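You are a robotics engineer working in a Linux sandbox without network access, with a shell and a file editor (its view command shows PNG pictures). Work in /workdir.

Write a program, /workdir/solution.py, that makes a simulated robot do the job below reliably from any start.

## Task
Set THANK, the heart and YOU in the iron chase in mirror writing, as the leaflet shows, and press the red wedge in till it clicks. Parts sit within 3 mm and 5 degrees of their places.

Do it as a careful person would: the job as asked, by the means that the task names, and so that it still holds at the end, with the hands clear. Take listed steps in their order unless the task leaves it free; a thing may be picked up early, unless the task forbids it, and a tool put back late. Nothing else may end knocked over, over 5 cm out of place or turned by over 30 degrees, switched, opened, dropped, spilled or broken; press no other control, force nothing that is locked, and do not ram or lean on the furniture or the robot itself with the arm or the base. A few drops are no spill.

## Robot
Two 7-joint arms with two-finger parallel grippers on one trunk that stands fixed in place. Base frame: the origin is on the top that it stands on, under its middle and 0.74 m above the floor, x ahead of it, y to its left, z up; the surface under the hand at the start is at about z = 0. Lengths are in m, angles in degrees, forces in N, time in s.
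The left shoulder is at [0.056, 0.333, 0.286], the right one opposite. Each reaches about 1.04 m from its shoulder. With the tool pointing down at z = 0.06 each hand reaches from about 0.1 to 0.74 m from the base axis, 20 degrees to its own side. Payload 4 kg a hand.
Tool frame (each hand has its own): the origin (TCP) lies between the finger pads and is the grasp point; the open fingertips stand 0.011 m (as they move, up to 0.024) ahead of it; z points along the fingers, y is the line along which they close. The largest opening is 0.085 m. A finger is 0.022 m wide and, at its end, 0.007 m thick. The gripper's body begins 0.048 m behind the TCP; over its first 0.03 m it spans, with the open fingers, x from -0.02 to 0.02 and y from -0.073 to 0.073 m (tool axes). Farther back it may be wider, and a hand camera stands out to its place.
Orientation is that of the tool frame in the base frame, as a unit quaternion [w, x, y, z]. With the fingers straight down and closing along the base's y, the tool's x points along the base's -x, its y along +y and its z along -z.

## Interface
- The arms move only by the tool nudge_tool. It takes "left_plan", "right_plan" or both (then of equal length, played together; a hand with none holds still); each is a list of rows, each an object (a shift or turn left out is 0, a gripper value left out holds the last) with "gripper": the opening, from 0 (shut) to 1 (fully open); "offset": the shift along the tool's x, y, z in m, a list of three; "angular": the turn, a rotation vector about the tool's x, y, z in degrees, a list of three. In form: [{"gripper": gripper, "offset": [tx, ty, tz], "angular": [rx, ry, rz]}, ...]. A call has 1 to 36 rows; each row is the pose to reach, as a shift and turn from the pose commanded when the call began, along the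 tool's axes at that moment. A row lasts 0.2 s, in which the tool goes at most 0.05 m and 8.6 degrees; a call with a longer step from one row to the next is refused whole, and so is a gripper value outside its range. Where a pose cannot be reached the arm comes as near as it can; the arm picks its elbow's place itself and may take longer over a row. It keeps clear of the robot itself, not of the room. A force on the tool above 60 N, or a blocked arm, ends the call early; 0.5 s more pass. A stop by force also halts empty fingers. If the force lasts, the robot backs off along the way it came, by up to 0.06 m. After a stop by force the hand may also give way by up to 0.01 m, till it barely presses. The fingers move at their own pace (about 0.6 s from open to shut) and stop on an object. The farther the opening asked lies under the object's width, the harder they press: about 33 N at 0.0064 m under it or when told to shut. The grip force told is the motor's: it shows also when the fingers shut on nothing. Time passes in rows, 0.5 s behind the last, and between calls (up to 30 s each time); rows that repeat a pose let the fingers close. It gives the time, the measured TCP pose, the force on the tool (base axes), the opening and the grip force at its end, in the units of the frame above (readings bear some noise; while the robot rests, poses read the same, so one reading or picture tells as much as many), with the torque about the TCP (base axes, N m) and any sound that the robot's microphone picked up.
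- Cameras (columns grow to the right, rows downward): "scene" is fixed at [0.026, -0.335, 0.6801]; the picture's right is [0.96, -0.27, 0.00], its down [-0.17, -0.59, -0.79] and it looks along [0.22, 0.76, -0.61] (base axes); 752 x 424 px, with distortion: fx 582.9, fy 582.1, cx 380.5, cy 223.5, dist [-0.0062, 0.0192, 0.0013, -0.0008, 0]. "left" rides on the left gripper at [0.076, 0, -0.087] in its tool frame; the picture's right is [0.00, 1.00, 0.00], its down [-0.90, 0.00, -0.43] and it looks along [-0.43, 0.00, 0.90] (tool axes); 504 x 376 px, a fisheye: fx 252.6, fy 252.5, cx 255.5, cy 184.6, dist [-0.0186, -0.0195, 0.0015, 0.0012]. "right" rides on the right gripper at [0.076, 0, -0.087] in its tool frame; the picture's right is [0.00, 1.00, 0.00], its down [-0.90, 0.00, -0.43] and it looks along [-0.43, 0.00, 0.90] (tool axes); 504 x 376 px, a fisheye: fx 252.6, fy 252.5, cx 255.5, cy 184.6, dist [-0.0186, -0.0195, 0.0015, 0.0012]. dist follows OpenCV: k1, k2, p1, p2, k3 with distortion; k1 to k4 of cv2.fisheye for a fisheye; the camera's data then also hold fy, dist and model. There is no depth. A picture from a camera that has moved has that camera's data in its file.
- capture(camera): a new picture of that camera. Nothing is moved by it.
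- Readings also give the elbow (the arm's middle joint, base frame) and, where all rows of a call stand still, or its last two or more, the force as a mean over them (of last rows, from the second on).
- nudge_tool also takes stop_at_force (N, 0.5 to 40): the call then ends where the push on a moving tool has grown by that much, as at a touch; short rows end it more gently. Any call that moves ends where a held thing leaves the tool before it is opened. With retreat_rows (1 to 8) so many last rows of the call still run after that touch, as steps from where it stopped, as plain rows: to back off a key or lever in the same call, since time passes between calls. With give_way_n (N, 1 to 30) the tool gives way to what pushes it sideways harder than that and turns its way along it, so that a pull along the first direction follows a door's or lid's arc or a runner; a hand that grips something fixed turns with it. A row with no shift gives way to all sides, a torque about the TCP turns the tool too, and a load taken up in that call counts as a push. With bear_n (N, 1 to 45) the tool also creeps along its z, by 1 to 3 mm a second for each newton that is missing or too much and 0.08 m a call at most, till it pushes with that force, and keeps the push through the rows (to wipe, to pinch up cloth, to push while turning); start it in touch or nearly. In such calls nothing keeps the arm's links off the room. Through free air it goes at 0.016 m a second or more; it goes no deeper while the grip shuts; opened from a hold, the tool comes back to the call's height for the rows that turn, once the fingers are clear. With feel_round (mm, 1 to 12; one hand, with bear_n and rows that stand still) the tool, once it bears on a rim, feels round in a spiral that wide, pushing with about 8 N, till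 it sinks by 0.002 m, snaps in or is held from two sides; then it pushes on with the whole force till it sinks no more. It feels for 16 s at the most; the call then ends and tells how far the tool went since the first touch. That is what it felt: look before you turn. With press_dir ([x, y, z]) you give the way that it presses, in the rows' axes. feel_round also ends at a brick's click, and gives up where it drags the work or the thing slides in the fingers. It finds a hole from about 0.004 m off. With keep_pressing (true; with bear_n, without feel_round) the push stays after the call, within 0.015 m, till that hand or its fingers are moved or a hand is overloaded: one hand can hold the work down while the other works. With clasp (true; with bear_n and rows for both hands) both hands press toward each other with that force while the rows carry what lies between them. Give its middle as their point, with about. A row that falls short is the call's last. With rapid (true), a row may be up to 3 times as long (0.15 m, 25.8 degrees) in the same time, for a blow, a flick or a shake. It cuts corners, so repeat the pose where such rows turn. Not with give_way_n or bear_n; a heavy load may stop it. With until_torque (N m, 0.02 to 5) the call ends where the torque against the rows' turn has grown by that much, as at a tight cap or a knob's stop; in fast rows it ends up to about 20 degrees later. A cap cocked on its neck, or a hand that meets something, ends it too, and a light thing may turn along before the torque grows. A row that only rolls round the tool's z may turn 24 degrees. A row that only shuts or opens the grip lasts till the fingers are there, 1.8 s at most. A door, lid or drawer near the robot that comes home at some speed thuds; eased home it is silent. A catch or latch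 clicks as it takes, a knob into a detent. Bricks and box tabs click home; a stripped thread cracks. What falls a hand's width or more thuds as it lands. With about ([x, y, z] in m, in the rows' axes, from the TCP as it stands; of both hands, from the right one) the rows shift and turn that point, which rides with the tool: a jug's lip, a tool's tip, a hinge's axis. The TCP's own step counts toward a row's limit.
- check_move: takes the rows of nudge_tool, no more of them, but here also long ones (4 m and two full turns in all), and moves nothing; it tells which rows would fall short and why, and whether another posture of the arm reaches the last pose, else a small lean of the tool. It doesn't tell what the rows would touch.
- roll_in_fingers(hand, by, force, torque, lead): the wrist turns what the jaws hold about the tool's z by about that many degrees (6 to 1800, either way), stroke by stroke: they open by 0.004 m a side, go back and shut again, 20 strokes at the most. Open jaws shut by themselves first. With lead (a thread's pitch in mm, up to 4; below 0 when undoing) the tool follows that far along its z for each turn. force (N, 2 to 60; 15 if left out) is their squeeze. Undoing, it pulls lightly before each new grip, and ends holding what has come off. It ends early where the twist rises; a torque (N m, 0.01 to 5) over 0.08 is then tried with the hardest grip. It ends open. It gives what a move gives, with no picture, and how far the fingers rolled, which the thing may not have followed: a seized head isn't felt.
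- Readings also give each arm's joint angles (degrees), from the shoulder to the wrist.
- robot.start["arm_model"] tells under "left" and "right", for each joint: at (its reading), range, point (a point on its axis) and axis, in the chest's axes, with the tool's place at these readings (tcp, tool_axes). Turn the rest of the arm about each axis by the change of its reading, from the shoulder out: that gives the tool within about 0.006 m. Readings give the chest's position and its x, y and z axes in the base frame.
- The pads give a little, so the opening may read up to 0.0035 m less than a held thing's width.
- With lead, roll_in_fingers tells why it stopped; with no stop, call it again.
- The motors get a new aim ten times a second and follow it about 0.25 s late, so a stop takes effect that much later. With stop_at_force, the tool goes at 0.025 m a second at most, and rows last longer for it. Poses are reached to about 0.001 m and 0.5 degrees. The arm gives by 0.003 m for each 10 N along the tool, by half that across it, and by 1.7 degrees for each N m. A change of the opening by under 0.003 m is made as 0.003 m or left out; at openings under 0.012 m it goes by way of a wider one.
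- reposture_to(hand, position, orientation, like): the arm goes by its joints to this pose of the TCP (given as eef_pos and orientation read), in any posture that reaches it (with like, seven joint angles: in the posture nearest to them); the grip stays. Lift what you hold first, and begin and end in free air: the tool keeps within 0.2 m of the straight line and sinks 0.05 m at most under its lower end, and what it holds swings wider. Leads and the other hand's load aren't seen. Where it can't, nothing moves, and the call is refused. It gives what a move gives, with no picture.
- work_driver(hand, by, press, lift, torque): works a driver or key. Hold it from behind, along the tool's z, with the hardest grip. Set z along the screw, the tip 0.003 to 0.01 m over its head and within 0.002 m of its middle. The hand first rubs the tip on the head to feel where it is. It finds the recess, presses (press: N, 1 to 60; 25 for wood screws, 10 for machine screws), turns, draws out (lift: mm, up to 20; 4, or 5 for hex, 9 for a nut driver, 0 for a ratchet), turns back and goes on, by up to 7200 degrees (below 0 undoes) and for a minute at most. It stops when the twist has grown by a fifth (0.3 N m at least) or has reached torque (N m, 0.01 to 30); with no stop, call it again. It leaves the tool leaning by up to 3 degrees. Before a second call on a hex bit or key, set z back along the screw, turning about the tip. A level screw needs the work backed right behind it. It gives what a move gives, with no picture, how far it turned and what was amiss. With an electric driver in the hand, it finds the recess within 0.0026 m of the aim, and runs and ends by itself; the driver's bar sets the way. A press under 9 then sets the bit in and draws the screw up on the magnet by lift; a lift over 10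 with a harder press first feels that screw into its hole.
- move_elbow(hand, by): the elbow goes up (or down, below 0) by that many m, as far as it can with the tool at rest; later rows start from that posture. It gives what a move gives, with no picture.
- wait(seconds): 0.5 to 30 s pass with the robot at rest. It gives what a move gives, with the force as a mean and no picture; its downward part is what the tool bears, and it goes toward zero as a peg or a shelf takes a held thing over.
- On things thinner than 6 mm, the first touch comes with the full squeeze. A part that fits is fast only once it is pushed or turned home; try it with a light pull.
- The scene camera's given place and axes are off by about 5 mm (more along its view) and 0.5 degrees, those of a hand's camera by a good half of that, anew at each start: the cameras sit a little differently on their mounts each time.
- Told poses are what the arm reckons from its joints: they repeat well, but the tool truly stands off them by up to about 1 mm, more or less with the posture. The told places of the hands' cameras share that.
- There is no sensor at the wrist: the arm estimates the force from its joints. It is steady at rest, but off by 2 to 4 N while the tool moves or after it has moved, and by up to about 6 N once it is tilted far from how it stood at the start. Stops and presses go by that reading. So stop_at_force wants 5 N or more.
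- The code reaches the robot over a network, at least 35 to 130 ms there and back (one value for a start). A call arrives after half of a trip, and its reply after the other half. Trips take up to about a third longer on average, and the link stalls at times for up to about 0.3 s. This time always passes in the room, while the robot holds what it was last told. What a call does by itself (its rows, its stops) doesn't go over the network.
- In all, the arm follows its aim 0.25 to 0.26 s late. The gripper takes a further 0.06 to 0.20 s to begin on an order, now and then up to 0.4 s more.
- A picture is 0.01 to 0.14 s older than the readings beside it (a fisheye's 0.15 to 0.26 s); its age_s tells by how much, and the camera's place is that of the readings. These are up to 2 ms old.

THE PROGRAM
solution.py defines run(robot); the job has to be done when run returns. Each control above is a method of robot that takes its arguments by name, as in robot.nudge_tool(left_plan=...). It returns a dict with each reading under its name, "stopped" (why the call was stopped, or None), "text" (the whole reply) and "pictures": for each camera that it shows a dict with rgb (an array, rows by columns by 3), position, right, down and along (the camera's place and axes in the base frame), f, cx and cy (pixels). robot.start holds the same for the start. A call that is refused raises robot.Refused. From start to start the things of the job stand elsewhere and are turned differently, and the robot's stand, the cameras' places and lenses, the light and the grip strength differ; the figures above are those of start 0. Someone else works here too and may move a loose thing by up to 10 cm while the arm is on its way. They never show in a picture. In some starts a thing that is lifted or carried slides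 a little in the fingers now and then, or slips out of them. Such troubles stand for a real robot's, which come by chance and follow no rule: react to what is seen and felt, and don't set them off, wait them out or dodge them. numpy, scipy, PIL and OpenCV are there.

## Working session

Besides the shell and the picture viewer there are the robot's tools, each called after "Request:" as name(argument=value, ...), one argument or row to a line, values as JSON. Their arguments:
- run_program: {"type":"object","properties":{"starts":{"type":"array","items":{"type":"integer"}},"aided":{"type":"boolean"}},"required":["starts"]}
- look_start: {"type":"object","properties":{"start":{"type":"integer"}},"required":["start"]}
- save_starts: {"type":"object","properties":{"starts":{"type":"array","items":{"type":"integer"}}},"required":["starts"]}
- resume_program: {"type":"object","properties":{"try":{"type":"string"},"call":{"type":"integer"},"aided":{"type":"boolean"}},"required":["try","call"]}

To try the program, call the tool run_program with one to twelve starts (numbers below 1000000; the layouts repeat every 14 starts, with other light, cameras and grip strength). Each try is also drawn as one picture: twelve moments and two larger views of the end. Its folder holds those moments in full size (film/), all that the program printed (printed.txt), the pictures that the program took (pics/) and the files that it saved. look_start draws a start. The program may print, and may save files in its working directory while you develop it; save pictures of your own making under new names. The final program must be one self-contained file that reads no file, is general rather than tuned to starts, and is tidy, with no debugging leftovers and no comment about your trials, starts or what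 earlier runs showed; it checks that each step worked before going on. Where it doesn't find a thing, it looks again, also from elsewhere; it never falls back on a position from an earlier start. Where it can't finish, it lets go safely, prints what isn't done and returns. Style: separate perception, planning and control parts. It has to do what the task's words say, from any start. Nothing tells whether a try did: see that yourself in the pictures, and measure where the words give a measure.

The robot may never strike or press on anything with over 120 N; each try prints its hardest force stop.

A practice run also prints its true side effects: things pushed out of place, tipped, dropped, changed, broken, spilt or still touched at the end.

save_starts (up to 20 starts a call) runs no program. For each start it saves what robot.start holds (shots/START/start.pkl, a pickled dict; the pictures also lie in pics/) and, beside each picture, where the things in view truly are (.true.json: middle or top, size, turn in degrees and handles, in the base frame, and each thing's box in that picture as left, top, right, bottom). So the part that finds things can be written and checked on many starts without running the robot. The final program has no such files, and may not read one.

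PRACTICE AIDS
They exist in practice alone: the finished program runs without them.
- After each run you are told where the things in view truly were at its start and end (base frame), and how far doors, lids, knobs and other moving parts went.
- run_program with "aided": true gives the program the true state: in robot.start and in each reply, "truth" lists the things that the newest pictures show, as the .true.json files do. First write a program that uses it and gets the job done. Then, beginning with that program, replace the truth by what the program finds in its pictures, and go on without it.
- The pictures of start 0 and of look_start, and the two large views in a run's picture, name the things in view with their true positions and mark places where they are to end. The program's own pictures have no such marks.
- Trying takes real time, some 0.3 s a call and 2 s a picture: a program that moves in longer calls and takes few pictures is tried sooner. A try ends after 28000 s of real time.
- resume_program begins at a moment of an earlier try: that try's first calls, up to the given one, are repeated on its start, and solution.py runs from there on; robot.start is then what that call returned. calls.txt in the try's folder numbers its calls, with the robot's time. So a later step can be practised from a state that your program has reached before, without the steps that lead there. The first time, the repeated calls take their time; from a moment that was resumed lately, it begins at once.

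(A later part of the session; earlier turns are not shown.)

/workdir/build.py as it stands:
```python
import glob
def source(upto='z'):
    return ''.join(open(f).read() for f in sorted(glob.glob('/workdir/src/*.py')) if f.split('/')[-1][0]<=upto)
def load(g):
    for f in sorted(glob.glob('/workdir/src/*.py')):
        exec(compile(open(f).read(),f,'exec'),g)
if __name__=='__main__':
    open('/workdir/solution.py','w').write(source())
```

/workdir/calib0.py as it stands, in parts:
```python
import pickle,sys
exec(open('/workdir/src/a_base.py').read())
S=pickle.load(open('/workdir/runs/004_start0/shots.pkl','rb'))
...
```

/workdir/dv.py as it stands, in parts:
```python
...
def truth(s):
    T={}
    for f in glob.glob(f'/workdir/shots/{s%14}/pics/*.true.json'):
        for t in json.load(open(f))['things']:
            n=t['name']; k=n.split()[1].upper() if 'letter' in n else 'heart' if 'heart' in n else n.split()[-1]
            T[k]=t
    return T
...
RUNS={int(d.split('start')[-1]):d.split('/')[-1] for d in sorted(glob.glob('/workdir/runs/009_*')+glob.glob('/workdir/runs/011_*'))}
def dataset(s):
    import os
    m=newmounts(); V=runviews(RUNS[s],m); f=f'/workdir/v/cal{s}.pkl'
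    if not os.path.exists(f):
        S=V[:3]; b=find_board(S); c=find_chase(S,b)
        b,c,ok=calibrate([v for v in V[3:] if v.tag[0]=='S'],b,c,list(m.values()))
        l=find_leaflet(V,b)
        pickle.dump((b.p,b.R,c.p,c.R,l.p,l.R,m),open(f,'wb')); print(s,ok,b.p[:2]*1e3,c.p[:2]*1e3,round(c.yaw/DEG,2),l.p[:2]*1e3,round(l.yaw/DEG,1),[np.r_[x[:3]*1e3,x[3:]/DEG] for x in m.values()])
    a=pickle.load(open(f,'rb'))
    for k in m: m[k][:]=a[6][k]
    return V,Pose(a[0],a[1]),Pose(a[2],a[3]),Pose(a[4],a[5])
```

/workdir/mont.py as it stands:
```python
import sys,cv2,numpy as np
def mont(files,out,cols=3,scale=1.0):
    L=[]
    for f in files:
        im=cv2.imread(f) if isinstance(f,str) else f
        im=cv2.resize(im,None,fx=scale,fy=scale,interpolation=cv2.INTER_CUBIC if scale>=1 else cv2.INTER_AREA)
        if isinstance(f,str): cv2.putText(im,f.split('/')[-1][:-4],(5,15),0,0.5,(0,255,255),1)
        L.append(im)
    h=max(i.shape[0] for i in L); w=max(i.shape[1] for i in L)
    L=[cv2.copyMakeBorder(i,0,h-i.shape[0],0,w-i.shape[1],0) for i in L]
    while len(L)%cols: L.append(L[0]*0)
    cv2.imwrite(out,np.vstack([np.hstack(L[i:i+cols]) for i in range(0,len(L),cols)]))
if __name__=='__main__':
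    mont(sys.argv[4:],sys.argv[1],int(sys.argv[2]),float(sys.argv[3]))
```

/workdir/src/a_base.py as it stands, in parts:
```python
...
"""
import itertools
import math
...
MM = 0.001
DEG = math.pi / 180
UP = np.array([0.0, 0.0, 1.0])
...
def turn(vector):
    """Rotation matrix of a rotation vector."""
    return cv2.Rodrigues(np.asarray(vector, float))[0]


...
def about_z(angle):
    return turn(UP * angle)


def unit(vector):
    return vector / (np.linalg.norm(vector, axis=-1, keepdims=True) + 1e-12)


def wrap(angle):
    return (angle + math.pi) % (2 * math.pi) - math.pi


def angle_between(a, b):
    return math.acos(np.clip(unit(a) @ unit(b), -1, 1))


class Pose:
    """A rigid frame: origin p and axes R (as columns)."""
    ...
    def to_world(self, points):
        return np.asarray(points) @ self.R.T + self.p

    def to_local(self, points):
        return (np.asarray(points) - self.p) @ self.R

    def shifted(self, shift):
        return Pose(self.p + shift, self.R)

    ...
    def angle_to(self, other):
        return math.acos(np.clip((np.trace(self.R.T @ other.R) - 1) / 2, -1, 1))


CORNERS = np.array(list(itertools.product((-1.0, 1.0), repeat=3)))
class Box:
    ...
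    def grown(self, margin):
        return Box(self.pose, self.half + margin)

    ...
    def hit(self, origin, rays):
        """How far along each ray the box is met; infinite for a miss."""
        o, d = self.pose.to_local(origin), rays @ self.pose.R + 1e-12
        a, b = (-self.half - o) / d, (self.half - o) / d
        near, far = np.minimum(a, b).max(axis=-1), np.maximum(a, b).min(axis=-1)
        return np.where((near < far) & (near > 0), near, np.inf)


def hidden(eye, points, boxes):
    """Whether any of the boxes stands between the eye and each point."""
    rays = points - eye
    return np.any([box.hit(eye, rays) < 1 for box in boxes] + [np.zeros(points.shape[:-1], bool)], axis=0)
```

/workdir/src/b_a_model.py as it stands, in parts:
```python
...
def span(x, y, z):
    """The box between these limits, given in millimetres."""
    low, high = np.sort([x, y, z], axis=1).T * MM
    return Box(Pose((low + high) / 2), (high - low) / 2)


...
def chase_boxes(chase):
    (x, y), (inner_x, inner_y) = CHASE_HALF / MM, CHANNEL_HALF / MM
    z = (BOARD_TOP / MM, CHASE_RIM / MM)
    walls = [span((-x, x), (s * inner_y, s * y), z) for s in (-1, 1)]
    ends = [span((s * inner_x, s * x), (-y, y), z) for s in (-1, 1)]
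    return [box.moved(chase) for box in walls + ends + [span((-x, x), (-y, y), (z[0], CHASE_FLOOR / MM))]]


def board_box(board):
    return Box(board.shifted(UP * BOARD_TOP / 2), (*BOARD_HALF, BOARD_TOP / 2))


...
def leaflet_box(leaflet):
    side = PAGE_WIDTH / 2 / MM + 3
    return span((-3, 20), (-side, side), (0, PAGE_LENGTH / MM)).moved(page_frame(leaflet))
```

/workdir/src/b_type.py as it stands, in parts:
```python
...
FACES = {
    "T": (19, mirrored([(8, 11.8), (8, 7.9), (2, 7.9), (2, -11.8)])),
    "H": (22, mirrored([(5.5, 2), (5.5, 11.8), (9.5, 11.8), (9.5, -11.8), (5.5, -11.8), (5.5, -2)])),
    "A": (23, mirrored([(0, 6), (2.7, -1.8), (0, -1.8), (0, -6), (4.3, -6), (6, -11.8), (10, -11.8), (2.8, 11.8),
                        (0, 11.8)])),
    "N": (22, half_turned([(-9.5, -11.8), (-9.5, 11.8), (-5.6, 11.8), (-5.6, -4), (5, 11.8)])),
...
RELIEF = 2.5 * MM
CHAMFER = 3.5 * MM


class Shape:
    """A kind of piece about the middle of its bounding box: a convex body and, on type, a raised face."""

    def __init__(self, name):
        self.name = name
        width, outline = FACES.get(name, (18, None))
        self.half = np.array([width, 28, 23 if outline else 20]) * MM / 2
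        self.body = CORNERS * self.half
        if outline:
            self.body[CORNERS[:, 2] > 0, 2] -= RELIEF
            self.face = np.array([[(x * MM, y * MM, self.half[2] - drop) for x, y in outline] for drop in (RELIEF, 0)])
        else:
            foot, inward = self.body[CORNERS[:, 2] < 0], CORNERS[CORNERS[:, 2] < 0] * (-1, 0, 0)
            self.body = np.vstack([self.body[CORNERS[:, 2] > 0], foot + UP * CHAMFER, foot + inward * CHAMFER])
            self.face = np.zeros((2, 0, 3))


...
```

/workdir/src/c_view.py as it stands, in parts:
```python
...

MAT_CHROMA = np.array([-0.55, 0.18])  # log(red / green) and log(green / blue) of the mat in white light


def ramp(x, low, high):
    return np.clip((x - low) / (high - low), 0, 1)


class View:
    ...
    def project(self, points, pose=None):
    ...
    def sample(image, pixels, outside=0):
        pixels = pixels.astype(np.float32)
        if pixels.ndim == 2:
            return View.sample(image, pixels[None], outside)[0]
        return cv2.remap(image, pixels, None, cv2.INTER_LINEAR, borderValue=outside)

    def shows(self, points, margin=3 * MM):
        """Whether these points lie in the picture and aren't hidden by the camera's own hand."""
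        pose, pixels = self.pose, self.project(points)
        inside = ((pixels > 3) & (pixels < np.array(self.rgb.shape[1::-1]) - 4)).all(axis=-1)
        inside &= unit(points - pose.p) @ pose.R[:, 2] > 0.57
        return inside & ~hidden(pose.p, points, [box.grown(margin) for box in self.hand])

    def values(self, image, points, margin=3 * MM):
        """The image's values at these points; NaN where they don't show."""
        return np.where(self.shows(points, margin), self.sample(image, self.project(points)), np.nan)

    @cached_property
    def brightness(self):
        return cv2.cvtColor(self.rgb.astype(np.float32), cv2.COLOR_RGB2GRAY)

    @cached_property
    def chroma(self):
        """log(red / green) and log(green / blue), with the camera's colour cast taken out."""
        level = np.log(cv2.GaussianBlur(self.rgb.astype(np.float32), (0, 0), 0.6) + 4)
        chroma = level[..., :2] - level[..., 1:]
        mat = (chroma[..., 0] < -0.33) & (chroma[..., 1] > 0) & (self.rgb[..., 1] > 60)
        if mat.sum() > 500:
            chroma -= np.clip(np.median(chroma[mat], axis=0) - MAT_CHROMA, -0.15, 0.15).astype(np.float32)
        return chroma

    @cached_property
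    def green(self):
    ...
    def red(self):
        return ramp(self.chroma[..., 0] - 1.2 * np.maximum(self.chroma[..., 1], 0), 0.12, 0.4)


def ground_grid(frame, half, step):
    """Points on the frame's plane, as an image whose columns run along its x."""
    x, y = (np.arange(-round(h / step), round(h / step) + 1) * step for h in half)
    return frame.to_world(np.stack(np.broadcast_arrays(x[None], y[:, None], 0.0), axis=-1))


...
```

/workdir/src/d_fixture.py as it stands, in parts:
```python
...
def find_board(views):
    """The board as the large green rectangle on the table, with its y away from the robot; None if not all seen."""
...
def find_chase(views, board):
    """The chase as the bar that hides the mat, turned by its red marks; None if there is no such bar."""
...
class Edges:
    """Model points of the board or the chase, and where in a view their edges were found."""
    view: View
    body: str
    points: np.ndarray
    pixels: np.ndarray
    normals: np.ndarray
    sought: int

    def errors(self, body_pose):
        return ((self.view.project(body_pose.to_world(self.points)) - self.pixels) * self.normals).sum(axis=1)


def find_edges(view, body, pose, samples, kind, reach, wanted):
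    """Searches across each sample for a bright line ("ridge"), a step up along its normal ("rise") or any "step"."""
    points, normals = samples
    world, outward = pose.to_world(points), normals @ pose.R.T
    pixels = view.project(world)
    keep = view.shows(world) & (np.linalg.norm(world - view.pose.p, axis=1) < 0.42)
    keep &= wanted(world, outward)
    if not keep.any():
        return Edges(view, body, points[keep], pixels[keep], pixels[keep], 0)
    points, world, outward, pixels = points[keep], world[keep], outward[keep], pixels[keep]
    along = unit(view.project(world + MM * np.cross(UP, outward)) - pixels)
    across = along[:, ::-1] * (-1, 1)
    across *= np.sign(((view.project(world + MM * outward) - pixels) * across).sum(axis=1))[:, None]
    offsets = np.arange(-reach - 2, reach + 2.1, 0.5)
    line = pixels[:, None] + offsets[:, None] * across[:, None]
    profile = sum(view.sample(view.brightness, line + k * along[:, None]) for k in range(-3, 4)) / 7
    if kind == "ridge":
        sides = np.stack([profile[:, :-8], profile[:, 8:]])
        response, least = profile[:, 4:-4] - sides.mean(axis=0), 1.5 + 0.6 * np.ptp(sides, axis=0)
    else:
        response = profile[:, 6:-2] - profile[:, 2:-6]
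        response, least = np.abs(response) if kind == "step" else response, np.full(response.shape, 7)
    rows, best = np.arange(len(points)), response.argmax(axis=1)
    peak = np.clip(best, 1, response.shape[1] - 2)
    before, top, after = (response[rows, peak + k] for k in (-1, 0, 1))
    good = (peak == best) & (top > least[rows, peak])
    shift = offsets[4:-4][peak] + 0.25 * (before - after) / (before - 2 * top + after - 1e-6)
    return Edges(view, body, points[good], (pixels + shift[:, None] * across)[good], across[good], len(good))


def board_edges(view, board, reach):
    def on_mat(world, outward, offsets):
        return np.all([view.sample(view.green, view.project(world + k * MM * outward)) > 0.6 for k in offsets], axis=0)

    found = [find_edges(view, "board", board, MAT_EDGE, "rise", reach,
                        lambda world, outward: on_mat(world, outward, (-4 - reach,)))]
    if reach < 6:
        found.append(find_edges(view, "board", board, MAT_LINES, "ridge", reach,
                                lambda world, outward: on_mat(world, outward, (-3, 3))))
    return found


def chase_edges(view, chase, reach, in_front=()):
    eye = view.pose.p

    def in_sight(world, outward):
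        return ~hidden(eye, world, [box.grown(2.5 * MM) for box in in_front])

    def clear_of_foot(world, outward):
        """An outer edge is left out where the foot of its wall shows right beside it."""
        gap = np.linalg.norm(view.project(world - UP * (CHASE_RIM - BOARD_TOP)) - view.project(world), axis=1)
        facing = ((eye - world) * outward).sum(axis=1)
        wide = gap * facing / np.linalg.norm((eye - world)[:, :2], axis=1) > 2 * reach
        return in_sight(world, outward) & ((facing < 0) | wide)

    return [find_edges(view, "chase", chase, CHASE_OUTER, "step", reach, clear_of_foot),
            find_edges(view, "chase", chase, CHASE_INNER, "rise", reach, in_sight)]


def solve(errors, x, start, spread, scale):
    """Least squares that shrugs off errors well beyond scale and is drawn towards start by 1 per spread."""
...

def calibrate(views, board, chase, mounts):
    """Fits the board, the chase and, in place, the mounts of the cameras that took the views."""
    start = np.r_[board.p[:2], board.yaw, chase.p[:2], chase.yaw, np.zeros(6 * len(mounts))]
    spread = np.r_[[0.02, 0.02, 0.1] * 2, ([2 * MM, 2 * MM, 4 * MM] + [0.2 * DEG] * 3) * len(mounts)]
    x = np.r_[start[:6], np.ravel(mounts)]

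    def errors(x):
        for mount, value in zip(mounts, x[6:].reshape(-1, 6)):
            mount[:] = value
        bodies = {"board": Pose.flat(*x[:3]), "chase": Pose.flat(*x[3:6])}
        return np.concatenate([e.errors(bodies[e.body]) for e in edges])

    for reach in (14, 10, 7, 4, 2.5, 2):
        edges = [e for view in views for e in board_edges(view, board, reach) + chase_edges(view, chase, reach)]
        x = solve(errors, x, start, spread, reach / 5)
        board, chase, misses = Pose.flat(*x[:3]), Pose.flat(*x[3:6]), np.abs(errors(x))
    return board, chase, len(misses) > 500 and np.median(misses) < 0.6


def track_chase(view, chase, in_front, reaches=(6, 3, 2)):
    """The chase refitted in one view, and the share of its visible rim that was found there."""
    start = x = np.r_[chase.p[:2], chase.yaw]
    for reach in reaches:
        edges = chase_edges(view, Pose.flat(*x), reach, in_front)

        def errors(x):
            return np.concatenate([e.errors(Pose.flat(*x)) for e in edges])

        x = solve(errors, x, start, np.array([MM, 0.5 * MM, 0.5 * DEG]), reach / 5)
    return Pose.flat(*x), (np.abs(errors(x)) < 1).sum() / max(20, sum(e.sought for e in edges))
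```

View /workdir/v/m.png

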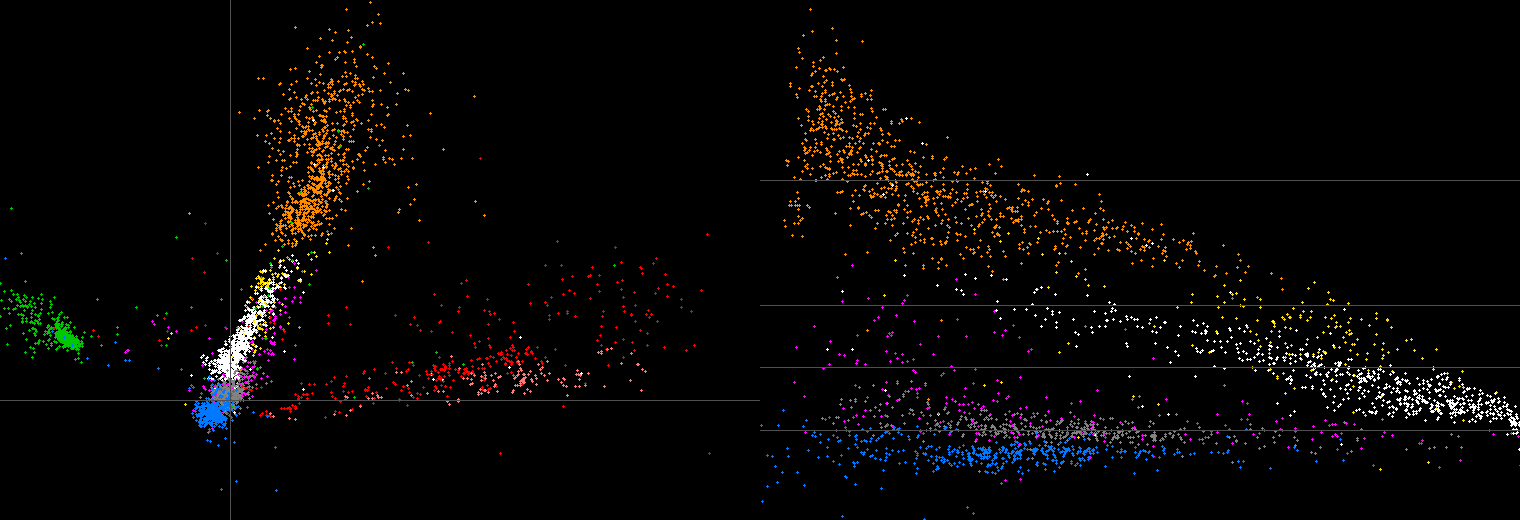

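```bash
cd /workdir && python3 - <<'E'
s=open('src/c_view.py').read()
s=s.replace('''

def ground_grid''','''
    @cached_property
    def wood(self):
        warmth = self.chroma.sum(axis=-1) / np.interp(self.brightness, *WOOD_WARMTH).astype(np.float32)
        return ramp(warmth, 0.25, 0.65) * ramp(self.chroma[..., 0], -0.2, -0.03) * (1 - self.red)


def ground_grid''')
s=s.replace('''in white light
''','''in white light
WOOD_WARMTH = ((0, 15, 70, 130, 185, 215, 255), (0.5, 1.0, 0.88, 0.72, 0.42, 0.24, 0.15))  # log(red / blue) by brightness
''')
s=s.replace('''        return ramp(self.chroma[..., 0] - 1.2 * np.maximum(self.chroma[..., 1], 0), 0.12, 0.4)''',
'''        lead = self.chroma[..., 0] - np.maximum(self.chroma[..., 1], 0)
        return ramp(lead / np.interp(self.brightness, *WOOD_WARMTH).astype(np.float32), 0.15, 0.5)''')
open('src/c_view.py','w').write(s)
s=open('src/d_fixture.py').read()
a=s.index('def calibrate'); b=s.index('def track_chase')
s=s[:a]+'''def calibrate(views, board, mounts):
    """The board, fitted together with the mounts of the cameras that took the views; these are set in place."""
    start = np.r_[board.p[:2], board.yaw, np.zeros(6 * len(mounts))]
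    spread = np.r_[0.02, 0.02, 0.1, ([2 * MM, 2 * MM, 4 * MM] + [0.2 * DEG] * 3) * len(mounts)]
    x = np.r_[start[:3], np.ravel(mounts)]

    def errors(x):
        for mount, value in zip(mounts, x[3:].reshape(-1, 6)):
            mount[:] = value
        return np.concatenate([e.errors(Pose.flat(*x[:3])) for e in edges])

    for reach in (14, 10, 7, 4, 2.5, 2):
        edges = [e for view in views for e in board_edges(view, Pose.flat(*x[:3]), reach)]
        x = solve(errors, x, start, spread, reach / 5)
        misses = np.abs(errors(x))
    return Pose.flat(*x[:3]) if len(misses) > 400 and np.median(misses) < 0.6 else None


def fit_chase(views, chase, in_front, reaches, spread):
    """The chase fitted to the edges of its rim, and the share of the visible rim that was found there."""
    start = x = np.r_[chase.p[:2], chase.yaw]

    def errors(x):
        return np.concatenate([e.errors(Pose.flat(*x)) for e in edges])

    for reach in reaches:
        edges = [e for view in views for e in chase_edges(view, Pose.flat(*x), reach, in_front)]
        x = solve(errors, x, start, np.array([spread, spread, 10 * spread]), reach / 5)
    return Pose.flat(*x), (np.abs(errors(x)) < 1).sum() / max(20, sum(e.sought for e in edges))
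'''
s=s.replace('''    body: str
''','').replace('view, body, ','view, ').replace('view, "board", ','view, ').replace('view, "chase", ','view, ')
open('src/d_fixture.py','w').write(s)
s=open('dv.py').read()
s=s.replace('''b=find_board(S); c=find_chase(S,b)
        b,c,ok=calibrate([v for v in V[3:] if v.tag[0]=='S'],b,c,list(m.values()))''','''b=find_board(S); SV=[v for v in V[3:] if v.tag[0]=='S']
        b=calibrate(SV,b,list(m.values())); c0=find_chase(SV,b); c,ok=fit_chase(SV,c0,[],(5,4,3,2),5*MM); ok=(round(ok,2),c0.p[:2]*1e3)''')
open('dv.py','w').write(s)
E
cat > src/e_pieces.py <<'E'


# ======================================================================================================
# Perception: the pieces, by drawing their shapes and comparing that with the pictures
# ======================================================================================================

PATCH_REACH, PATCH_STEP, OVERSAMPLING = 29 * MM, 1 * MM, 3
CUBE_TURNS = Rotation.create_group("O").as_matrix().round()
FREE, FLAT = np.eye(6), np.eye(6)[[0, 1, 5]]
PROBE = np.array([0.6 * MM] * 3 + [2.5 * DEG] * 3)


class Surroundings:
    """What may hide a piece, what it may rest on, and what has a piece's colours without being it."""

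    def __init__(self, board, chase, leaflet, others=()):
        self.board, self.others = board, list(others)
        self.supports = [TABLE, board_box(board)] + chase_boxes(chase)
        self.marks = span((-110, -87), (-25, 25), (CHASE_FLOOR / MM, CHASE_RIM / MM)).moved(chase)
        self.solids = self.supports[1:] + self.others + ROBOT_BOXES + [leaflet_box(leaflet)]
        self.coloured = [box.grown(1.5 * MM) for box in self.others] + [leaflet_box(leaflet).grown(4 * MM)]

    def lookalikes(self, eye, rays):
        """For wood and for red, the rays that end on something else of that colour."""
        on_top = self.board.to_local(eye + rays * ((BOARD_TOP - eye[2]) / rays[..., 2:]))
        border = (self.supports[1].grown(1.2 * MM).hit(eye, rays) < np.inf) & (
            np.abs(on_top[..., :2]) > MAT_HALF - 1.2 * MM).any(axis=-1)
        both = hidden(eye, eye + 10 * rays, self.coloured)
        return np.stack([both | border, both | (self.marks.hit(eye, rays) < np.inf)], axis=-1)

    def height_over(self, points):
        """How far these points could sink before the first of them rests on something."""
        floor = np.zeros(len(points))
        for box in self.supports[1:]:
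            over = (np.abs(box.pose.to_local(points)[:, :2]) < box.half[:2] - MM).all(axis=1)
            floor[over] = np.maximum(floor[over], box.pose.p[2] + box.half[2])
        return (points[:, 2] - floor).min()


class Patch:
    """The wood and red round one piece in one view, as a pinhole camera aimed at it would see them."""

    def __init__(self, view, near, surroundings, hand_margin=2 * MM):
        eye, centre = view.pose.p, near.pose.p
        along = unit(centre - eye)
        right = unit(np.cross(view.pose.R[:, 1], along))
        self.view, self.distance = view, np.linalg.norm(centre - eye)
        self.frame = Pose(eye, np.stack([right, np.cross(along, right), along], axis=1))
        points = ground_grid(Pose(centre, self.frame.R), (PATCH_REACH, PATCH_REACH), PATCH_STEP)
        pixels, rays = view.project(points), points - eye
        self.seen = np.stack([view.sample(view.wood, pixels), view.sample(view.red, pixels)], axis=-1)
        self.background = self.seen * surroundings.lookalikes(eye, rays)
        depth = near.hit(eye, rays)
        own = depth < np.inf
        covered = hidden(eye, eye + rays * np.where(own, depth, 0)[..., None], surroundings.solids)
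        usable = view.shows(eye + rays * np.where(own, depth, 1)[..., None], hand_margin)
        usable &= cv2.dilate(np.uint8(covered), np.ones((3, 3))) == 0
        self.visible = usable[own].mean()
        self.weight = np.float32(usable * min(1, 0.18 / self.distance))[..., None]
        self.blur = math.hypot(self.distance / 230, 0.4 * MM) / PATCH_STEP

    def outline(self, points):
        """Places on the oversampled canvas, in sixteenths of a pixel."""
        q = self.frame.to_local(points)
        at = (q[..., :2] / q[..., 2:] * self.distance + PATCH_REACH) / PATCH_STEP
        return np.int32(((at + 0.5) * OVERSAMPLING - 0.5) * 16)

    def errors(self, shape, pose, blur=0.0):
        size = len(self.seen)
        canvas = np.zeros((size * OVERSAMPLING, size * OVERSAMPLING, 3), np.uint8)  # wood, red, covered
        layers = [([cv2.convexHull(self.outline(pose.to_world(shape.body)))], shape.body_colour)]
        if shape.face.size:
            face = (self.outline(pose.to_world(shape.face)), shape.face_colour)
            in_view = pose.to_local(self.frame.p)[2] > shape.half[2] - RELIEF
            layers = layers + [face] if in_view else [face] + layers
        for polygons, colour in layers:
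            for polygon in polygons:
                cv2.fillPoly(canvas, [polygon], (*colour, 255), shift=4)
        drawn = cv2.resize(canvas, (size, size), interpolation=cv2.INTER_AREA) * np.float32(1 / 255)
        drawn = cv2.GaussianBlur(drawn, (0, 0), self.blur)
        errors = (drawn[..., :2] + (1 - drawn[..., 2:]) * self.background - self.seen) * self.weight
        return (cv2.GaussianBlur(errors, (0, 0), blur) if blur else errors).ravel()


def patches_of(views, near, surroundings, count=5):
    """The best few views of a place, from as different directions as there are."""
    centre = near.pose.p
    patches = [Patch(view, near, surroundings) for view in views
               if np.linalg.norm(view.pose.p - centre) < 0.36 and view.shows(centre[None], -3 * MM)[0]]
    patches, chosen = [patch for patch in patches if patch.visible > 0.45], []

    def worth(patch):
        apart = min([angle_between(patch.frame.R[:, 2], other.frame.R[:, 2]) for other in chosen] + [40 * DEG])
        return patch.visible / patch.distance ** 2 * (apart + 5 * DEG)

    while patches and len(chosen) < count:
        chosen.append(max(patches, key=worth))
        patches.remove(chosen[-1])
    return chosen


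@dataclass
class Fit:
    shape: Shape
    pose: Pose
    cost: float = math.inf

    @property
    def box(self):
        return Box(self.pose, self.shape.half)

    @property
    def lean(self):
        """How far the piece is from lying flat on one of its sides."""
        return math.acos(min(1, np.abs(self.pose.R[2]).max()))


def mismatch(patches, shape, pose, blur=0.0):
    return np.concatenate([patch.errors(shape, pose, blur) for patch in patches])


def refine(patches, shape, pose, freedoms=FREE, surroundings=None, rounds=6, blur=0.0):
    """Moves a shape along the freedoms (shifts and turns in base axes) until it matches the patches best.
    With surroundings it is also held to rest on them."""

    def moved(pose, amounts):
        step = amounts @ freedoms * PROBE
        return Pose(pose.p + step[:3], turn(step[3:]) @ pose.R)

    def errors(pose):
        gap = surroundings.height_over(pose.to_world(shape.skin)) if surroundings else 0.0
        return np.r_[mismatch(patches, shape, pose, blur), np.clip(gap / MM, -6, 6)]

    now, probes = errors(pose), np.eye(len(freedoms))
    for _ in range(rounds):
        slope = np.stack([errors(moved(pose, probe)) - errors(moved(pose, -probe)) for probe in probes]) / 2
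        step = -np.linalg.solve(slope @ slope.T + 0.05 * probes, slope @ now)
        step /= max(1, np.abs(step).max() / 4)
        tried = [(errors(moved(pose, k * step)), k) for k in (0.4, 1, 2)]
        after, k = min(tried, key=lambda result: result[0] @ result[0])
        if after @ after > 0.998 * (now @ now):
            break
        pose, now = moved(pose, k * step), after
    return Fit(shape, pose, float(now @ now))


def laid_flat(shape, pose, surroundings):
    """The nearest pose in which the shape lies flat on what is under it."""
    axis = np.abs(pose.R[2]).argmax()
    up = pose.R[:, axis] * np.sign(pose.R[2, axis])
    pose = Pose(pose.p, turn(unit(np.cross(up, UP)) * angle_between(up, UP)) @ pose.R)
    return pose.shifted(-UP * surroundings.height_over(pose.to_world(shape.skin)))


def settled(patches, fit, surroundings):
    """The fit, laid flat unless the pictures clearly say that it leans."""
    if fit.lean > 16 * DEG:
        return fit
    flat = refine(patches, fit.shape, laid_flat(fit.shape, fit.pose, surroundings), FLAT)
    return flat if flat.cost < (1.5 if fit.lean < 9 * DEG else 1.1) * fit.cost else fit


def rough_poses(patches, centre, surroundings):
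    """Poses of a plain block that fills the same outlines, whichever way up it is."""
    filled = [copy.copy(patch) for patch in patches]
    for patch in filled:
        solid = cv2.morphologyEx(patch.seen.max(axis=-1), cv2.MORPH_CLOSE, cv2.getStructuringElement(2, (9, 9)))
        patch.background = np.dstack([solid * (patch.background.max(axis=-1) > 0.05), 0 * solid])
        patch.seen = np.dstack([solid, 0 * solid])
    outside = np.abs(surroundings.board.to_local(centre)[:2]) - BOARD_HALF
    edge = surroundings.board.R[:, 1 - outside.argmax()]
    leans = (0, -25 * DEG, 25 * DEG) if abs(outside.max() - 6 * MM) < 20 * MM else (0,)
    fits = [refine(filled, PLAIN_BLOCK, Pose(centre, turn(edge * lean) @ about_z(yaw * DEG)), FREE, surroundings, 8, 1.5)
            for lean in leans for yaw in (0, 30, 60)]
    fits.sort(key=lambda fit: fit.cost)
    other = [fit for fit in fits if min(fits[0].pose.angle_to(Pose(R=fit.pose.R @ R)) for R in CUBE_TURNS) > 12 * DEG]
    return [fit.pose for fit in fits[:1] + other[:1]]


def recognise(patches, centre, surroundings, shapes):
    """Fits of the likeliest shapes in their likeliest positions, the best first."""

    def best_refined(guesses, count):
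        guesses.sort(key=lambda guess: np.square(mismatch(patches, *guess, 1.5)).sum())
        return [refine(patches, *guess, FREE, surroundings) for guess in guesses[:count]]

    def around(pose, turns):
        return [(shape, Pose(pose.p, pose.R @ R) * Pose(-shape.body.mean(axis=0))) for shape in shapes for R in turns]

    fits = best_refined([guess for pose in rough_poses(patches, centre, surroundings)
                         for guess in around(pose, CUBE_TURNS)], 8)
    best = min(fits, key=lambda fit: fit.cost)
    middle = best.pose * Pose(best.shape.body.mean(axis=0))
    fits += best_refined(around(middle, [R for R in CUBE_TURNS if R[2, 2] == 1]), 6)
    for normal in np.vstack([np.eye(3)[:2], -np.eye(3)]):
        fits += best_refined(around(middle, [R for R in CUBE_TURNS if R[:, 2] @ normal == 1]), 1)
    return sorted(fits, key=lambda fit: fit.cost)


def piece_spots(views, surroundings):
    """Places on and round the board that have a piece's colours in all views and aren't explained otherwise."""
    step = 3 * MM
    points = ground_grid(surroundings.board.shifted(UP * 17 * MM), BOARD_HALF + 0.15, step)
    votes, voters = np.zeros(points.shape[:2]), np.zeros(points.shape[:2])
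    for view in views:
        eye, pixels = view.pose.p, view.project(points)
        colours = np.stack([view.sample(view.wood, pixels), view.sample(view.red, pixels)], axis=-1)
        explained = surroundings.lookalikes(eye, points - eye)
        weight = (view.shows(points) & ~hidden(eye, points, ROBOT_BOXES) & ~explained.all(axis=-1)) * ramp(
            -np.linalg.norm(points - eye, axis=-1), -0.4, -0.2)
        votes += weight * cv2.morphologyEx((colours * ~explained).max(axis=-1), cv2.MORPH_CLOSE, np.ones((3, 3)))
        voters += weight * ~explained[..., 0]
    score = cv2.GaussianBlur(votes, (0, 0), 1.7) / (cv2.GaussianBlur(voters, (0, 0), 1.7) + 0.15)
    peaks = (score == maximum_filter(score, 11)) & (score > 0.42)
    return list(points[peaks][np.argsort(-score[peaks])])
E
python3 - <<'E'
s=open('/workdir/src/b_type.py').read()
a=s.index('class Shape')
s=s[:a]+'''WOOD, RED, DARK = (255, 0), (0, 255), (0, 0)  # shares of wood colour and of red
SKIN = np.array([p for p in itertools.product(np.linspace(-1, 1, 7), repeat=3) if np.sort(np.abs(p))[1] == 1])


class Shape:
    """A kind of piece about the middle of its bounding box: a convex body and, on type, a raised face."""

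    def __init__(self, name, size, outline=()):
        self.name, self.half = name, np.array(size) * MM / 2
        self.body, self.skin = CORNERS * self.half, SKIN * self.half
        self.face = np.array([[(x * MM, y * MM, self.half[2] - RELIEF * k) for x, y in outline] for k in (1, 0.5, 0)])
        self.body_colour, self.face_colour = RED if name == "wedge" else WOOD, RED if name == "heart" else DARK
        top = CORNERS[:, 2] > 0
        if outline:
            self.body[top, 2] -= RELIEF
        if name == "wedge":
            foot, inward = self.body[~top], CORNERS[~top] * (-1, 0, 0)
            self.body = np.vstack([self.body[top], foot + UP * CHAMFER, foot + inward * CHAMFER])
        self.middle = -UP * RELIEF / 2 * bool(outline)


SHAPES = {name: Shape(name, (width, 28, 23), outline) for name, (width, outline) in FACES.items()}
SHAPES["wedge"] = Shape("wedge", (18, 28, 20))
PLAIN_BLOCK = Shape("block", (23.5, 23.5, 22))
'''
s=s.replace('CHAMFER = 3.5 * MM\n\n\n','CHAMFER = 3.5 * MM\n')
open('/workdir/src/b_type.py','w').write(s)
s=open('/workdir/src/e_pieces.py').read().replace('shape.body.mean(axis=0)','shape.middle'); open('/workdir/src/e_pieces.py','w').write(s)
s=open('/workdir/src/a_base.py').read().replace('import itertools','import copy\nimport itertools'); open('/workdir/src/a_base.py','w').write(s)
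E
rm v/cal*.pkl; cat > t.py <<'E'
from dv import *
for s in sorted(RUNS):
    V,b,c,l=dataset(s); T=truth(s); t0=time.time()
    SV=[v for v in V[3:] if v.tag[0]=='S']
    spots=piece_spots(SV,Surroundings(b,c,l))
    P={k:np.array(t['centre']) for k,t in T.items() if k in SHAPES}
    miss=[k for k,p in P.items() if min(np.linalg.norm((p-q)[:2]) for q in spots)>0.012]
    extra=[q[:2]*1000 for q in spots if min(np.linalg.norm((p-q)[:2]) for p in P.values())>0.012]
    print('   ',s,len(spots),'miss',miss,'extra',extra,'maxerr',max(min(np.linalg.norm((p-q)[:2]) for q in spots) for k,p in P.items() if k not in miss).round(4),round(time.time()-t0,1))
E
python3 t.py | cut -c1-230
```

```text
14 (np.float64(0.83), array([255.56, 300.05])) [276.56 300.05] [256.42 300.19] -90.03 [401.36 297.7 ] -0.5 [array([ 1.02,  1.14, -1.04, -0.49,  0.25, -0.11]), array([ 3.41,  1.48,  5.18,  0.16, -0.05, -0.09])]
    14 14 miss [] extra [array([ 246.74, -155.96]), array([ 306.74, -158.93])] maxerr 0.0118 1.0
15 (np.float64(0.88), array([258.85, 201.38])) [276.85 201.38] [256.89 201.14] -89.98 [400.88 198.9 ] -0.2 [array([-2.92, -1.1 ,  0.18, -0.13, -0.02, -0.07]), array([-1.86, -1.26,  3.73, -0.32,  0.22,  0.13])]
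    15 14 miss [] extra [array([ 252.71, -254.61]), array([ 309.71, -257.63])] maxerr 0.0074 1.0
16 (np.float64(0.89), array([258.11, 300.29])) [276.11 300.29] [256.07 300.03] -90.02 [400.31 300.32] 0.0 [array([-0.97,  0.75,  0.88, -0.18,  0.05, -0.11]), array([-0.75,  1.6 ,  5.14, -0.26, -0.07, -0.09])]
    16 14 miss [] extra [array([ 252.2 , -152.72]), array([ 309.21, -158.7 ])] maxerr 0.0081 0.9
17 (np.float64(0.9), array([254.09, 299.29])) [275.09 299.19] [255.54 299.08] -90.29 [404.66 293.18] -0.8 [array([ 4.47,  0.07,  1.04, -0.2 , -0.26, -0.06]), array([ 0.  , -1.96, -0.42, -0.29,  0.1 , -0.08])]
    17 14 miss [] extra [array([ 239.93, -153.65]), array([ 296.9 , -159.92])] maxerr 0.0106 1.0
18 (np.float64(0.87), array([254.79, 299.49])) [275.79 299.5 ] [256.03 299.4 ] -89.95 [402.38 301.96] 0.0 [array([ 2.11,  0.02,  1.34, -0.2 , -0.23,  0.12]), array([-1.43, -0.95,  7.74,  0.03,  0.11, -0.13])]
    18 13 miss ['N', 'K', 'O'] extra [array([ 249.  , -156.51]), array([ 303.  , -159.49]), array([299.65, 584.51]), array([293.64, 614.51])] maxerr 0.0071 0.6
19 (np.float64(0.87), array([254.5 , 299.85])) [275.5  299.78] [255.6  299.48] -90.21 [400.31 300.55] 0.3 [array([ 2.07, -1.22,  2.94, -0.21, -0.19,  0.05]), array([ 1.23,  0.27,  3.64,  0.11,  0.21, -0.12])]
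    19 14 miss [] extra [array([ 246.93, -156.12]), array([ 303.92, -159.32])] maxerr 0.0098 0.9
20 (np.float64(0.9), array([258.26, 299.38])) [276.26 299.38] [256.41 299.26] -90.1 [402.86 298.15] -0.0 [array([ 1.61, -0.46,  1.38,  0.13, -0.15,  0.01]), array([ 0.02,  0.53, -6.43, -0.  , -0.22, -0.27])]
    20 14 miss [] extra [array([ 264.15, -159.62]), array([ 306.15, -159.63])] maxerr 0.008 1.0
21 (np.float64(0.9), array([257.73, 200.03])) [275.73 200.03] [255.93 200.21] -89.99 [400.53 198.26] 0.0 [array([-0.83, -0.39, -2.8 , -0.22, -0.01, -0.22]), array([ 1.41, -3.05, -0.55, -0.29, -0.05, -0.04])]
    21 14 miss [] extra [array([ 242.82, -252.98]), array([ 302.82, -258.96])] maxerr 0.0083 0.9
22 (np.float64(0.8), array([257.19, 199.73])) [275.19 199.72] [255.26 199.66] -90.04 [397.58 197.83] -0.0 [array([ 0.1 ,  0.08, -0.4 , -0.07,  0.1 , -0.07]), array([ 1.48,  0.02,  1.42,  0.01, -0.03, -0.29])]
    22 14 miss [] extra [array([ 250.84, -256.26]), array([ 301.84, -259.3 ])] maxerr 0.0096 0.8
23 (np.float64(0.86), array([254.77, 299.72])) [275.77 299.71] [256.   299.62] -90.0 [400.57 299.66] 0.5 [array([-0.9 ,  2.27, -3.26, -0.04, -0.04,  0.18]), array([-1.21,  1.12, -4.95, -0.31,  0.03, -0.18])]
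    23 14 miss [] extra [array([ 248.6 , -153.28]), array([ 305.6, -159.3])] maxerr 0.0093 1.0
24 (np.float64(0.83), array([255.06, 300.34])) [276.06 300.37] [255.97 300.2 ] -89.94 [402.06 299.41] -0.4 [array([ 1.59,  0.86,  2.75,  0.17, -0.08, -0.2 ]), array([-1.21,  2.96, -5.29,  0.05, -0.11,  0.  ])]
    24 14 miss [] extra [array([ 249.92, -155.68]), array([ 300.92, -158.58])] maxerr 0.0071 0.9
25 (np.float64(0.88), array([257.65, 300.  ])) [275.65 300.02] [255.91 299.55] -89.95 [401.65 300.17] 0.6 [array([-0.42,  1.15, -0.36,  0.07, -0.21, -0.26]), array([ 0.34, -1.95,  2.5 , -0.06,  0.03, -0.03])]
    25 14 miss [] extra [array([ 249.2 , -156.01]), array([ 303.2 , -158.94])] maxerr 0.0086 1.0
26 (np.float64(0.9), array([255.99, 300.08])) [276.99 300.1 ] [256.85 300.  ] -89.94 [401.79 300.25] 0.6 [array([ 1.42,  1.66, -4.91, -0.19, -0.11, -0.23]), array([-0.37, -1.68, -5.65, -0.1 , -0.02, -0.24])]
    26 14 miss [] extra [array([ 244.51, -152.94]), array([ 316.52, -158.85])] maxerr 0.0064 0.9
27 (np.float64(0.85), array([254.96, 299.47])) [275.96 299.47] [255.75 299.53] -90.05 [401.96 299.42] 0.5 [array([ 0.15,  0.31,  3.26, -0.26,  0.21,  0.24]), array([ 1.82,  2.03, -4.07, -0.01,  0.22,  0.37])]
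    27 14 miss [] extra [array([ 245.98, -156.53]), array([ 302.98, -159.52])] maxerr 0.008 0.9
```

```bash
cd /workdir && sed -i 's/BOARD_HALF + 0.15, step/BOARD_HALF + 0.12, step/' src/e_pieces.py && cat > rec.py <<'E'
from dv import *
cv2.setNumThreads(1)
def show(patches,fit,label):
    L=[]
    for p in patches[:3]:
        P=ground_grid(Pose(p.frame.p+p.frame.R[:,2]*p.distance,p.frame.R),(PATCH_REACH,)*2,PATCH_STEP/2)
        im=p.view.sample(p.view.rgb,p.view.project(P))[:,:,::-1].copy(); im=np.uint8(255*(im/255.)**0.7)
        o=lambda x:np.int32(((p.outline(x)/16+0.5)/OVERSAMPLING-0.5)*2*8)
        cv2.polylines(im,[cv2.convexHull(o(fit.pose.to_world(fit.shape.body)))],True,(255,255,0),1,cv2.LINE_AA,3)
        if fit.shape.face.size and fit.pose.to_local(p.frame.p)[2]>0: cv2.polylines(im,[o(fit.pose.to_world(fit.shape.face[2]))],True,(255,0,255),1,cv2.LINE_AA,3)
        s=np.dstack([1-p.weight[...,0]/p.weight.max(),p.seen[...,0],p.seen[...,1]]); s=cv2.resize(np.uint8(s*255),im.shape[:2])
        L.append(np.vstack([im,s]))
    while len(L)<3: L.append(L[0]*0)
    im=np.hstack(L); cv2.putText(im,label,(2,12),0,0.42,(0,255,255),1); return im
def same(a,b):
    if a.shape is not b.shape: return False
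    ang=a.pose.angle_to(b.pose)
    if a.shape.name in SAME_TURNED_ROUND: ang=min(ang,a.pose.angle_to(b.pose*Pose.flat(0,0,math.pi)))
    return ang<40*DEG
if __name__=='__main__':
  for s in map(int,sys.argv[1:]):
    V,b,c,l=dataset(s); T=truth(s); t0=time.time(); ims=[]
    SV=[v for v in V[3:] if v.tag[0]=='S']
    spots=piece_spots(SV,Surroundings(b,c,l)); P={k:np.array(t['centre']) for k,t in T.items() if k in SHAPES}
    boxes=[Box(Pose(q),[0.012]*3) for q in spots]; out=[]
    for i,q in enumerate(spots):
        sur=Surroundings(b,c,l,boxes[:i]+boxes[i+1:])
        patches=patches_of(SV,Box(Pose(q),[0.017]*3),sur)
        if not patches: out.append('nopatch'); continue
        fits=recognise(patches,q,sur,list(SHAPES.values())); f=settled(patches,fits[0],sur); boxes[i]=f.box
        k=min(P,key=lambda k:np.linalg.norm(P[k]-q)); t=T[k]
        w=sum(float(p.weight.max())**2*p.visible for p in patches)
        rival=next(g for g in fits if not same(g,fits[0]))
        tilt=math.acos(f.pose.R[2,2])/DEG; dy=wrap(f.pose.yaw-t['yaw']*DEG)/DEG
        if k in SAME_TURNED_ROUND: dy=(dy+90)%180-90
        e=np.linalg.norm(f.pose.p-P[k])*1000
        bad=f.shape.name!=k or e>2.5 or abs(tilt-t['tilt'])>6 or (t['tilt']<45 and abs(dy)>5)
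        lab=f"{k}>{f.shape.name} n{len(patches)} e{e:.1f} t{tilt:.0f}/{t['tilt']} y{dy:.0f} c{f.cost/w:.0f} r{rival.shape.name}{rival.cost/fits[0].cost:.2f}"
        out.append((k,bad,e,dy,f.cost/w,rival.cost/fits[0].cost,t['tilt']))
        if bad or rival.cost/fits[0].cost<1.25: print(s,'BAD' if bad else 'low',lab)
        ims.append(show(patches,f,lab))
    g=[o for o in out if o!='nopatch' and not o[1] and o[6]==0]
    print(s,'good upright',len(g),'e',np.max([o[2] for o in g]).round(1),'yaw',np.max([abs(o[3]) for o in g]).round(1),'cost',np.round([np.median([o[4] for o in g]),np.max([o[4] for o in g])]),'ratio',np.sort([o[5] for o in g])[:4],round(time.time()-t0))
    mont(ims,f'v/rec{s}.png',4)
E
export OMP_NUM_THREADS=1 OPENBLAS_NUM_THREADS=1; python3 rec.py 14 15 > v/a.txt & OMP_NUM_THREADS=1 python3 rec.py 21 23 > v/b.txt; wait; cat v/a.txt v/b.txt
```

```text
14 low Y>Y n4 e1.3 t0/0 y0 c104 rH1.20
21 BAD U>T n5 e1.8 t27/0 y-171 c141 rU1.03Traceback (most recent call last):
  File "/workdir/rec.py", line 34, in <module>
    tilt=math.acos(f.pose.R[2,2])/DEG; dy=wrap(f.pose.yaw-t['yaw']*DEG)/DEG
         ~~~~~~~~~^^^^^^^^^^^^^^^
ValueError: math domain error
Traceback (most recent call last):
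  File "/workdir/rec.py", line 34, in <module>
    tilt=math.acos(f.pose.R[2,2])/DEG; dy=wrap(f.pose.yaw-t['yaw']*DEG)/DEG
         ~~~~~~~~~^^^^^^^^^^^^^^^
ValueError: math domain error
```

View /workdir/v/rec21.png

```text
The path /workdir/v/rec21.png does not exist. Please provide a valid path.
```

```bash
cd /workdir && sed -i 's/math.acos(f.pose.R\[2,2\])/math.acos(np.clip(f.pose.R[2,2],-1,1))/' rec.py; export OMP_NUM_THREADS=1 OPENBLAS_NUM_THREADS=1; python3 rec.py 14 15 > v/a.txt & python3 rec.py 21 23 > v/b.txt; wait; cat v/a.txt v/b.txt
```

```text
14 low Y>Y n4 e1.3 t0/0 y0 c104 rH1.20
14 BAD U>E n4 e6.4 t122/0 y153 c159 rE1.02
14 low A>A n4 e1.5 t0/0 y-1 c113 rY1.14
14 BAD N>K n3 e1.3 t0/0 y0 c143 rS1.02
14 low S>S n5 e1.1 t0/0 y-2 c98 rE1.15
14 BAD K>H n4 e1.2 t180/0 y2 c142 rN1.00
14 BAD wedge>wedge n3 e1.6 t14/21 y-0 c131 rwedge1.03
14 good upright 7 e 1.5 yaw 3.2 cost [ 88. 113.] ratio [1.14 1.15 1.2  1.71] 23
15 BAD wedge>wedge n3 e2.8 t102/0 y-10 c54 rwedge1.07
15 BAD A>A n4 e2.4 t180/90 y-135 c67 rA1.00
15 BAD Y>H n4 e1.9 t90/90 y-179 c57 rN1.00
15 low E>E n4 e1.9 t0/0 y2 c120 rE1.14
15 BAD N>heart n3 e4.2 t98/90 y-84 c155 rheart1.01
15 BAD U>S n4 e1.7 t0/0 y-1 c156 rE1.10
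15 low O>O n4 e1.4 t0/0 y1 c90 rU1.24
15 good upright 7 e 2.2 yaw 1.8 cost [ 84. 120.] ratio [1.14 1.24 1.31 1.41] 24
21 BAD U>T n5 e1.8 t27/0 y-171 c141 rU1.03
21 BAD N>H n2 e0.9 t180/90 y-1 c45 rN1.00
21 BAD Y>A n2 e3.6 t168/90 y-89 c71 rA1.23
21 BAD E>E n3 e5.4 t139/0 y164 c120 rE1.00
21 low wedge>wedge n4 e1.3 t90/90 y33 c57 rwedge1.08
21 BAD A>Y n3 e0.4 t90/90 y180 c57 rY1.01
21 BAD O>T n2 e3.7 t179/0 y-0 c40 rT1.00
21 good upright 4 e 0.6 yaw 3.5 cost [77. 79.] ratio [1.32 1.62 2.33 2.78] 23
23 BAD wedge>wedge n2 e9.2 t80/0 y-73 c170 rwedge1.00
23 BAD H>heart n4 e2.0 t115/90 y-83 c237 rheart1.01
23 BAD N>H n5 e0.5 t180/0 y3 c187 rN1.00
23 BAD O>T n4 e5.5 t139/0 y1 c168 rT1.00
23 low Y>Y n3 e1.6 t0/0 y-3 c147 rT1.18
23 low S>S n5 e0.6 t0/0 y-1 c117 rE1.22
23 BAD A>E n4 e3.3 t19/0 y5 c198 rY1.04
23 BAD U>E n3 e3.4 t23/0 y-0 c173 rE1.09
23 good upright 6 e 1.6 yaw 3.8 cost [ 81. 147.] ratio [1.18 1.22 1.64 1.72] 22
```

View /workdir/v/rec21.png

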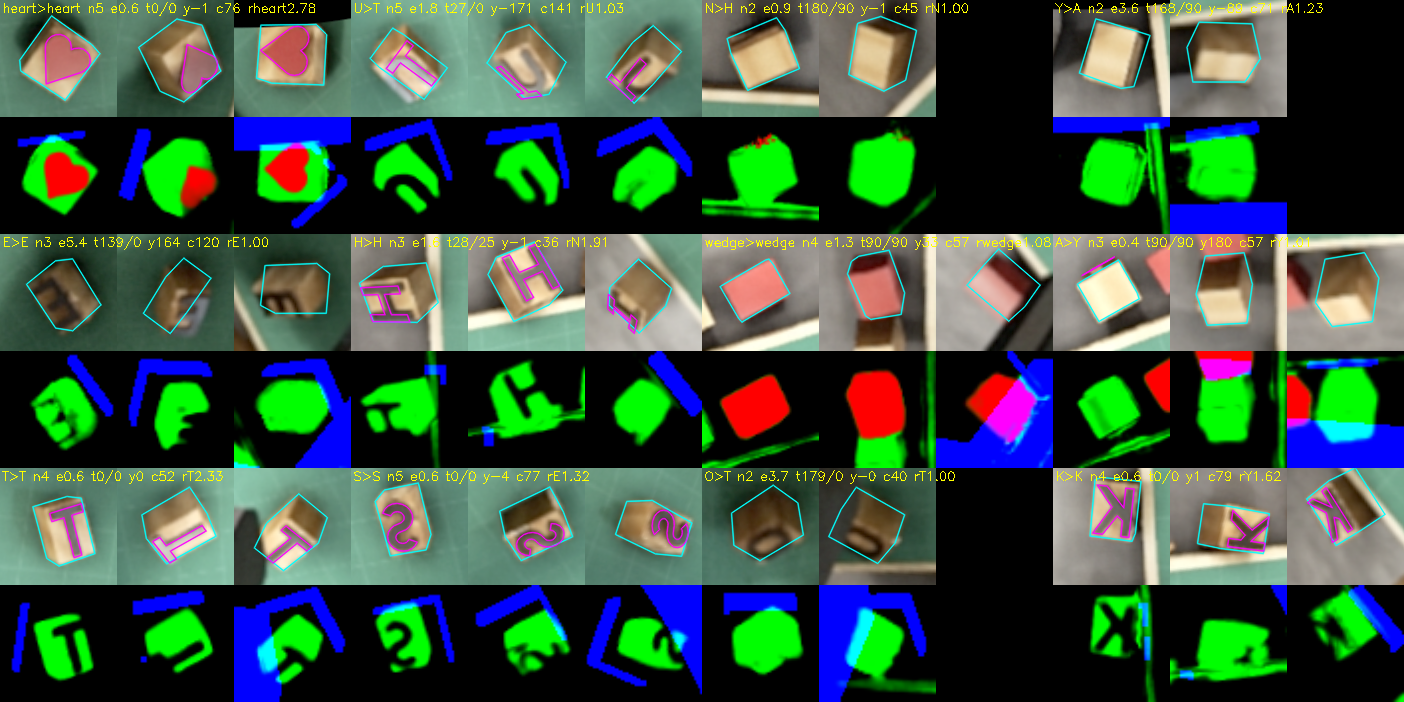

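```bash
cd /workdir && cat > t.py <<'E'
from dv import *
L=[]
for s,keys in ((21,'OUE'),(23,'NAU'),(14,'KN'),(15,'U')):
    V,b,c,l=dataset(s); T=truth(s)
    for k in keys:
        q=np.array(T[k]['centre']); P=patches_of([v for v in V[3:] if v.tag[0]=='S'],Box(Pose(q),[0.017]*3),Surroundings(b,c,l))
        for p in P[:1]:
            G=p.view.project(ground_grid(Pose(q,p.frame.R),(0.025,)*2,0.0003)); rgb=cv2.remap(p.view.rgb,np.float32(G),None,cv2.INTER_CUBIC).astype(float)
            Y=rgb@[.3,.59,.11]; RB=rgb[...,0]-rgb[...,2]; n=lambda x:cv2.cvtColor(np.uint8(255*np.clip(x/np.percentile(x,99.5),0,1)),cv2.COLOR_GRAY2BGR)
            w=p.view.chroma.sum(-1)/np.interp(p.view.brightness,*WOOD_WARMTH)
            im=np.vstack([np.uint8(rgb[:,:,::-1]),n(Y),n(RB),cv2.cvtColor(np.uint8(np.clip(p.view.sample(np.float32(w),G),0,1.27)*200),cv2.COLOR_GRAY2BGR)]); cv2.putText(im,f'{s}{k} d{p.distance:.2f} Y{np.percentile(Y,99.5):.0f}',(2,12),0,0.45,(0,255,255),1); L.append(im)
mont(L,'v/m.png',9)
E
python3 t.py
```

```text
(no output)
```

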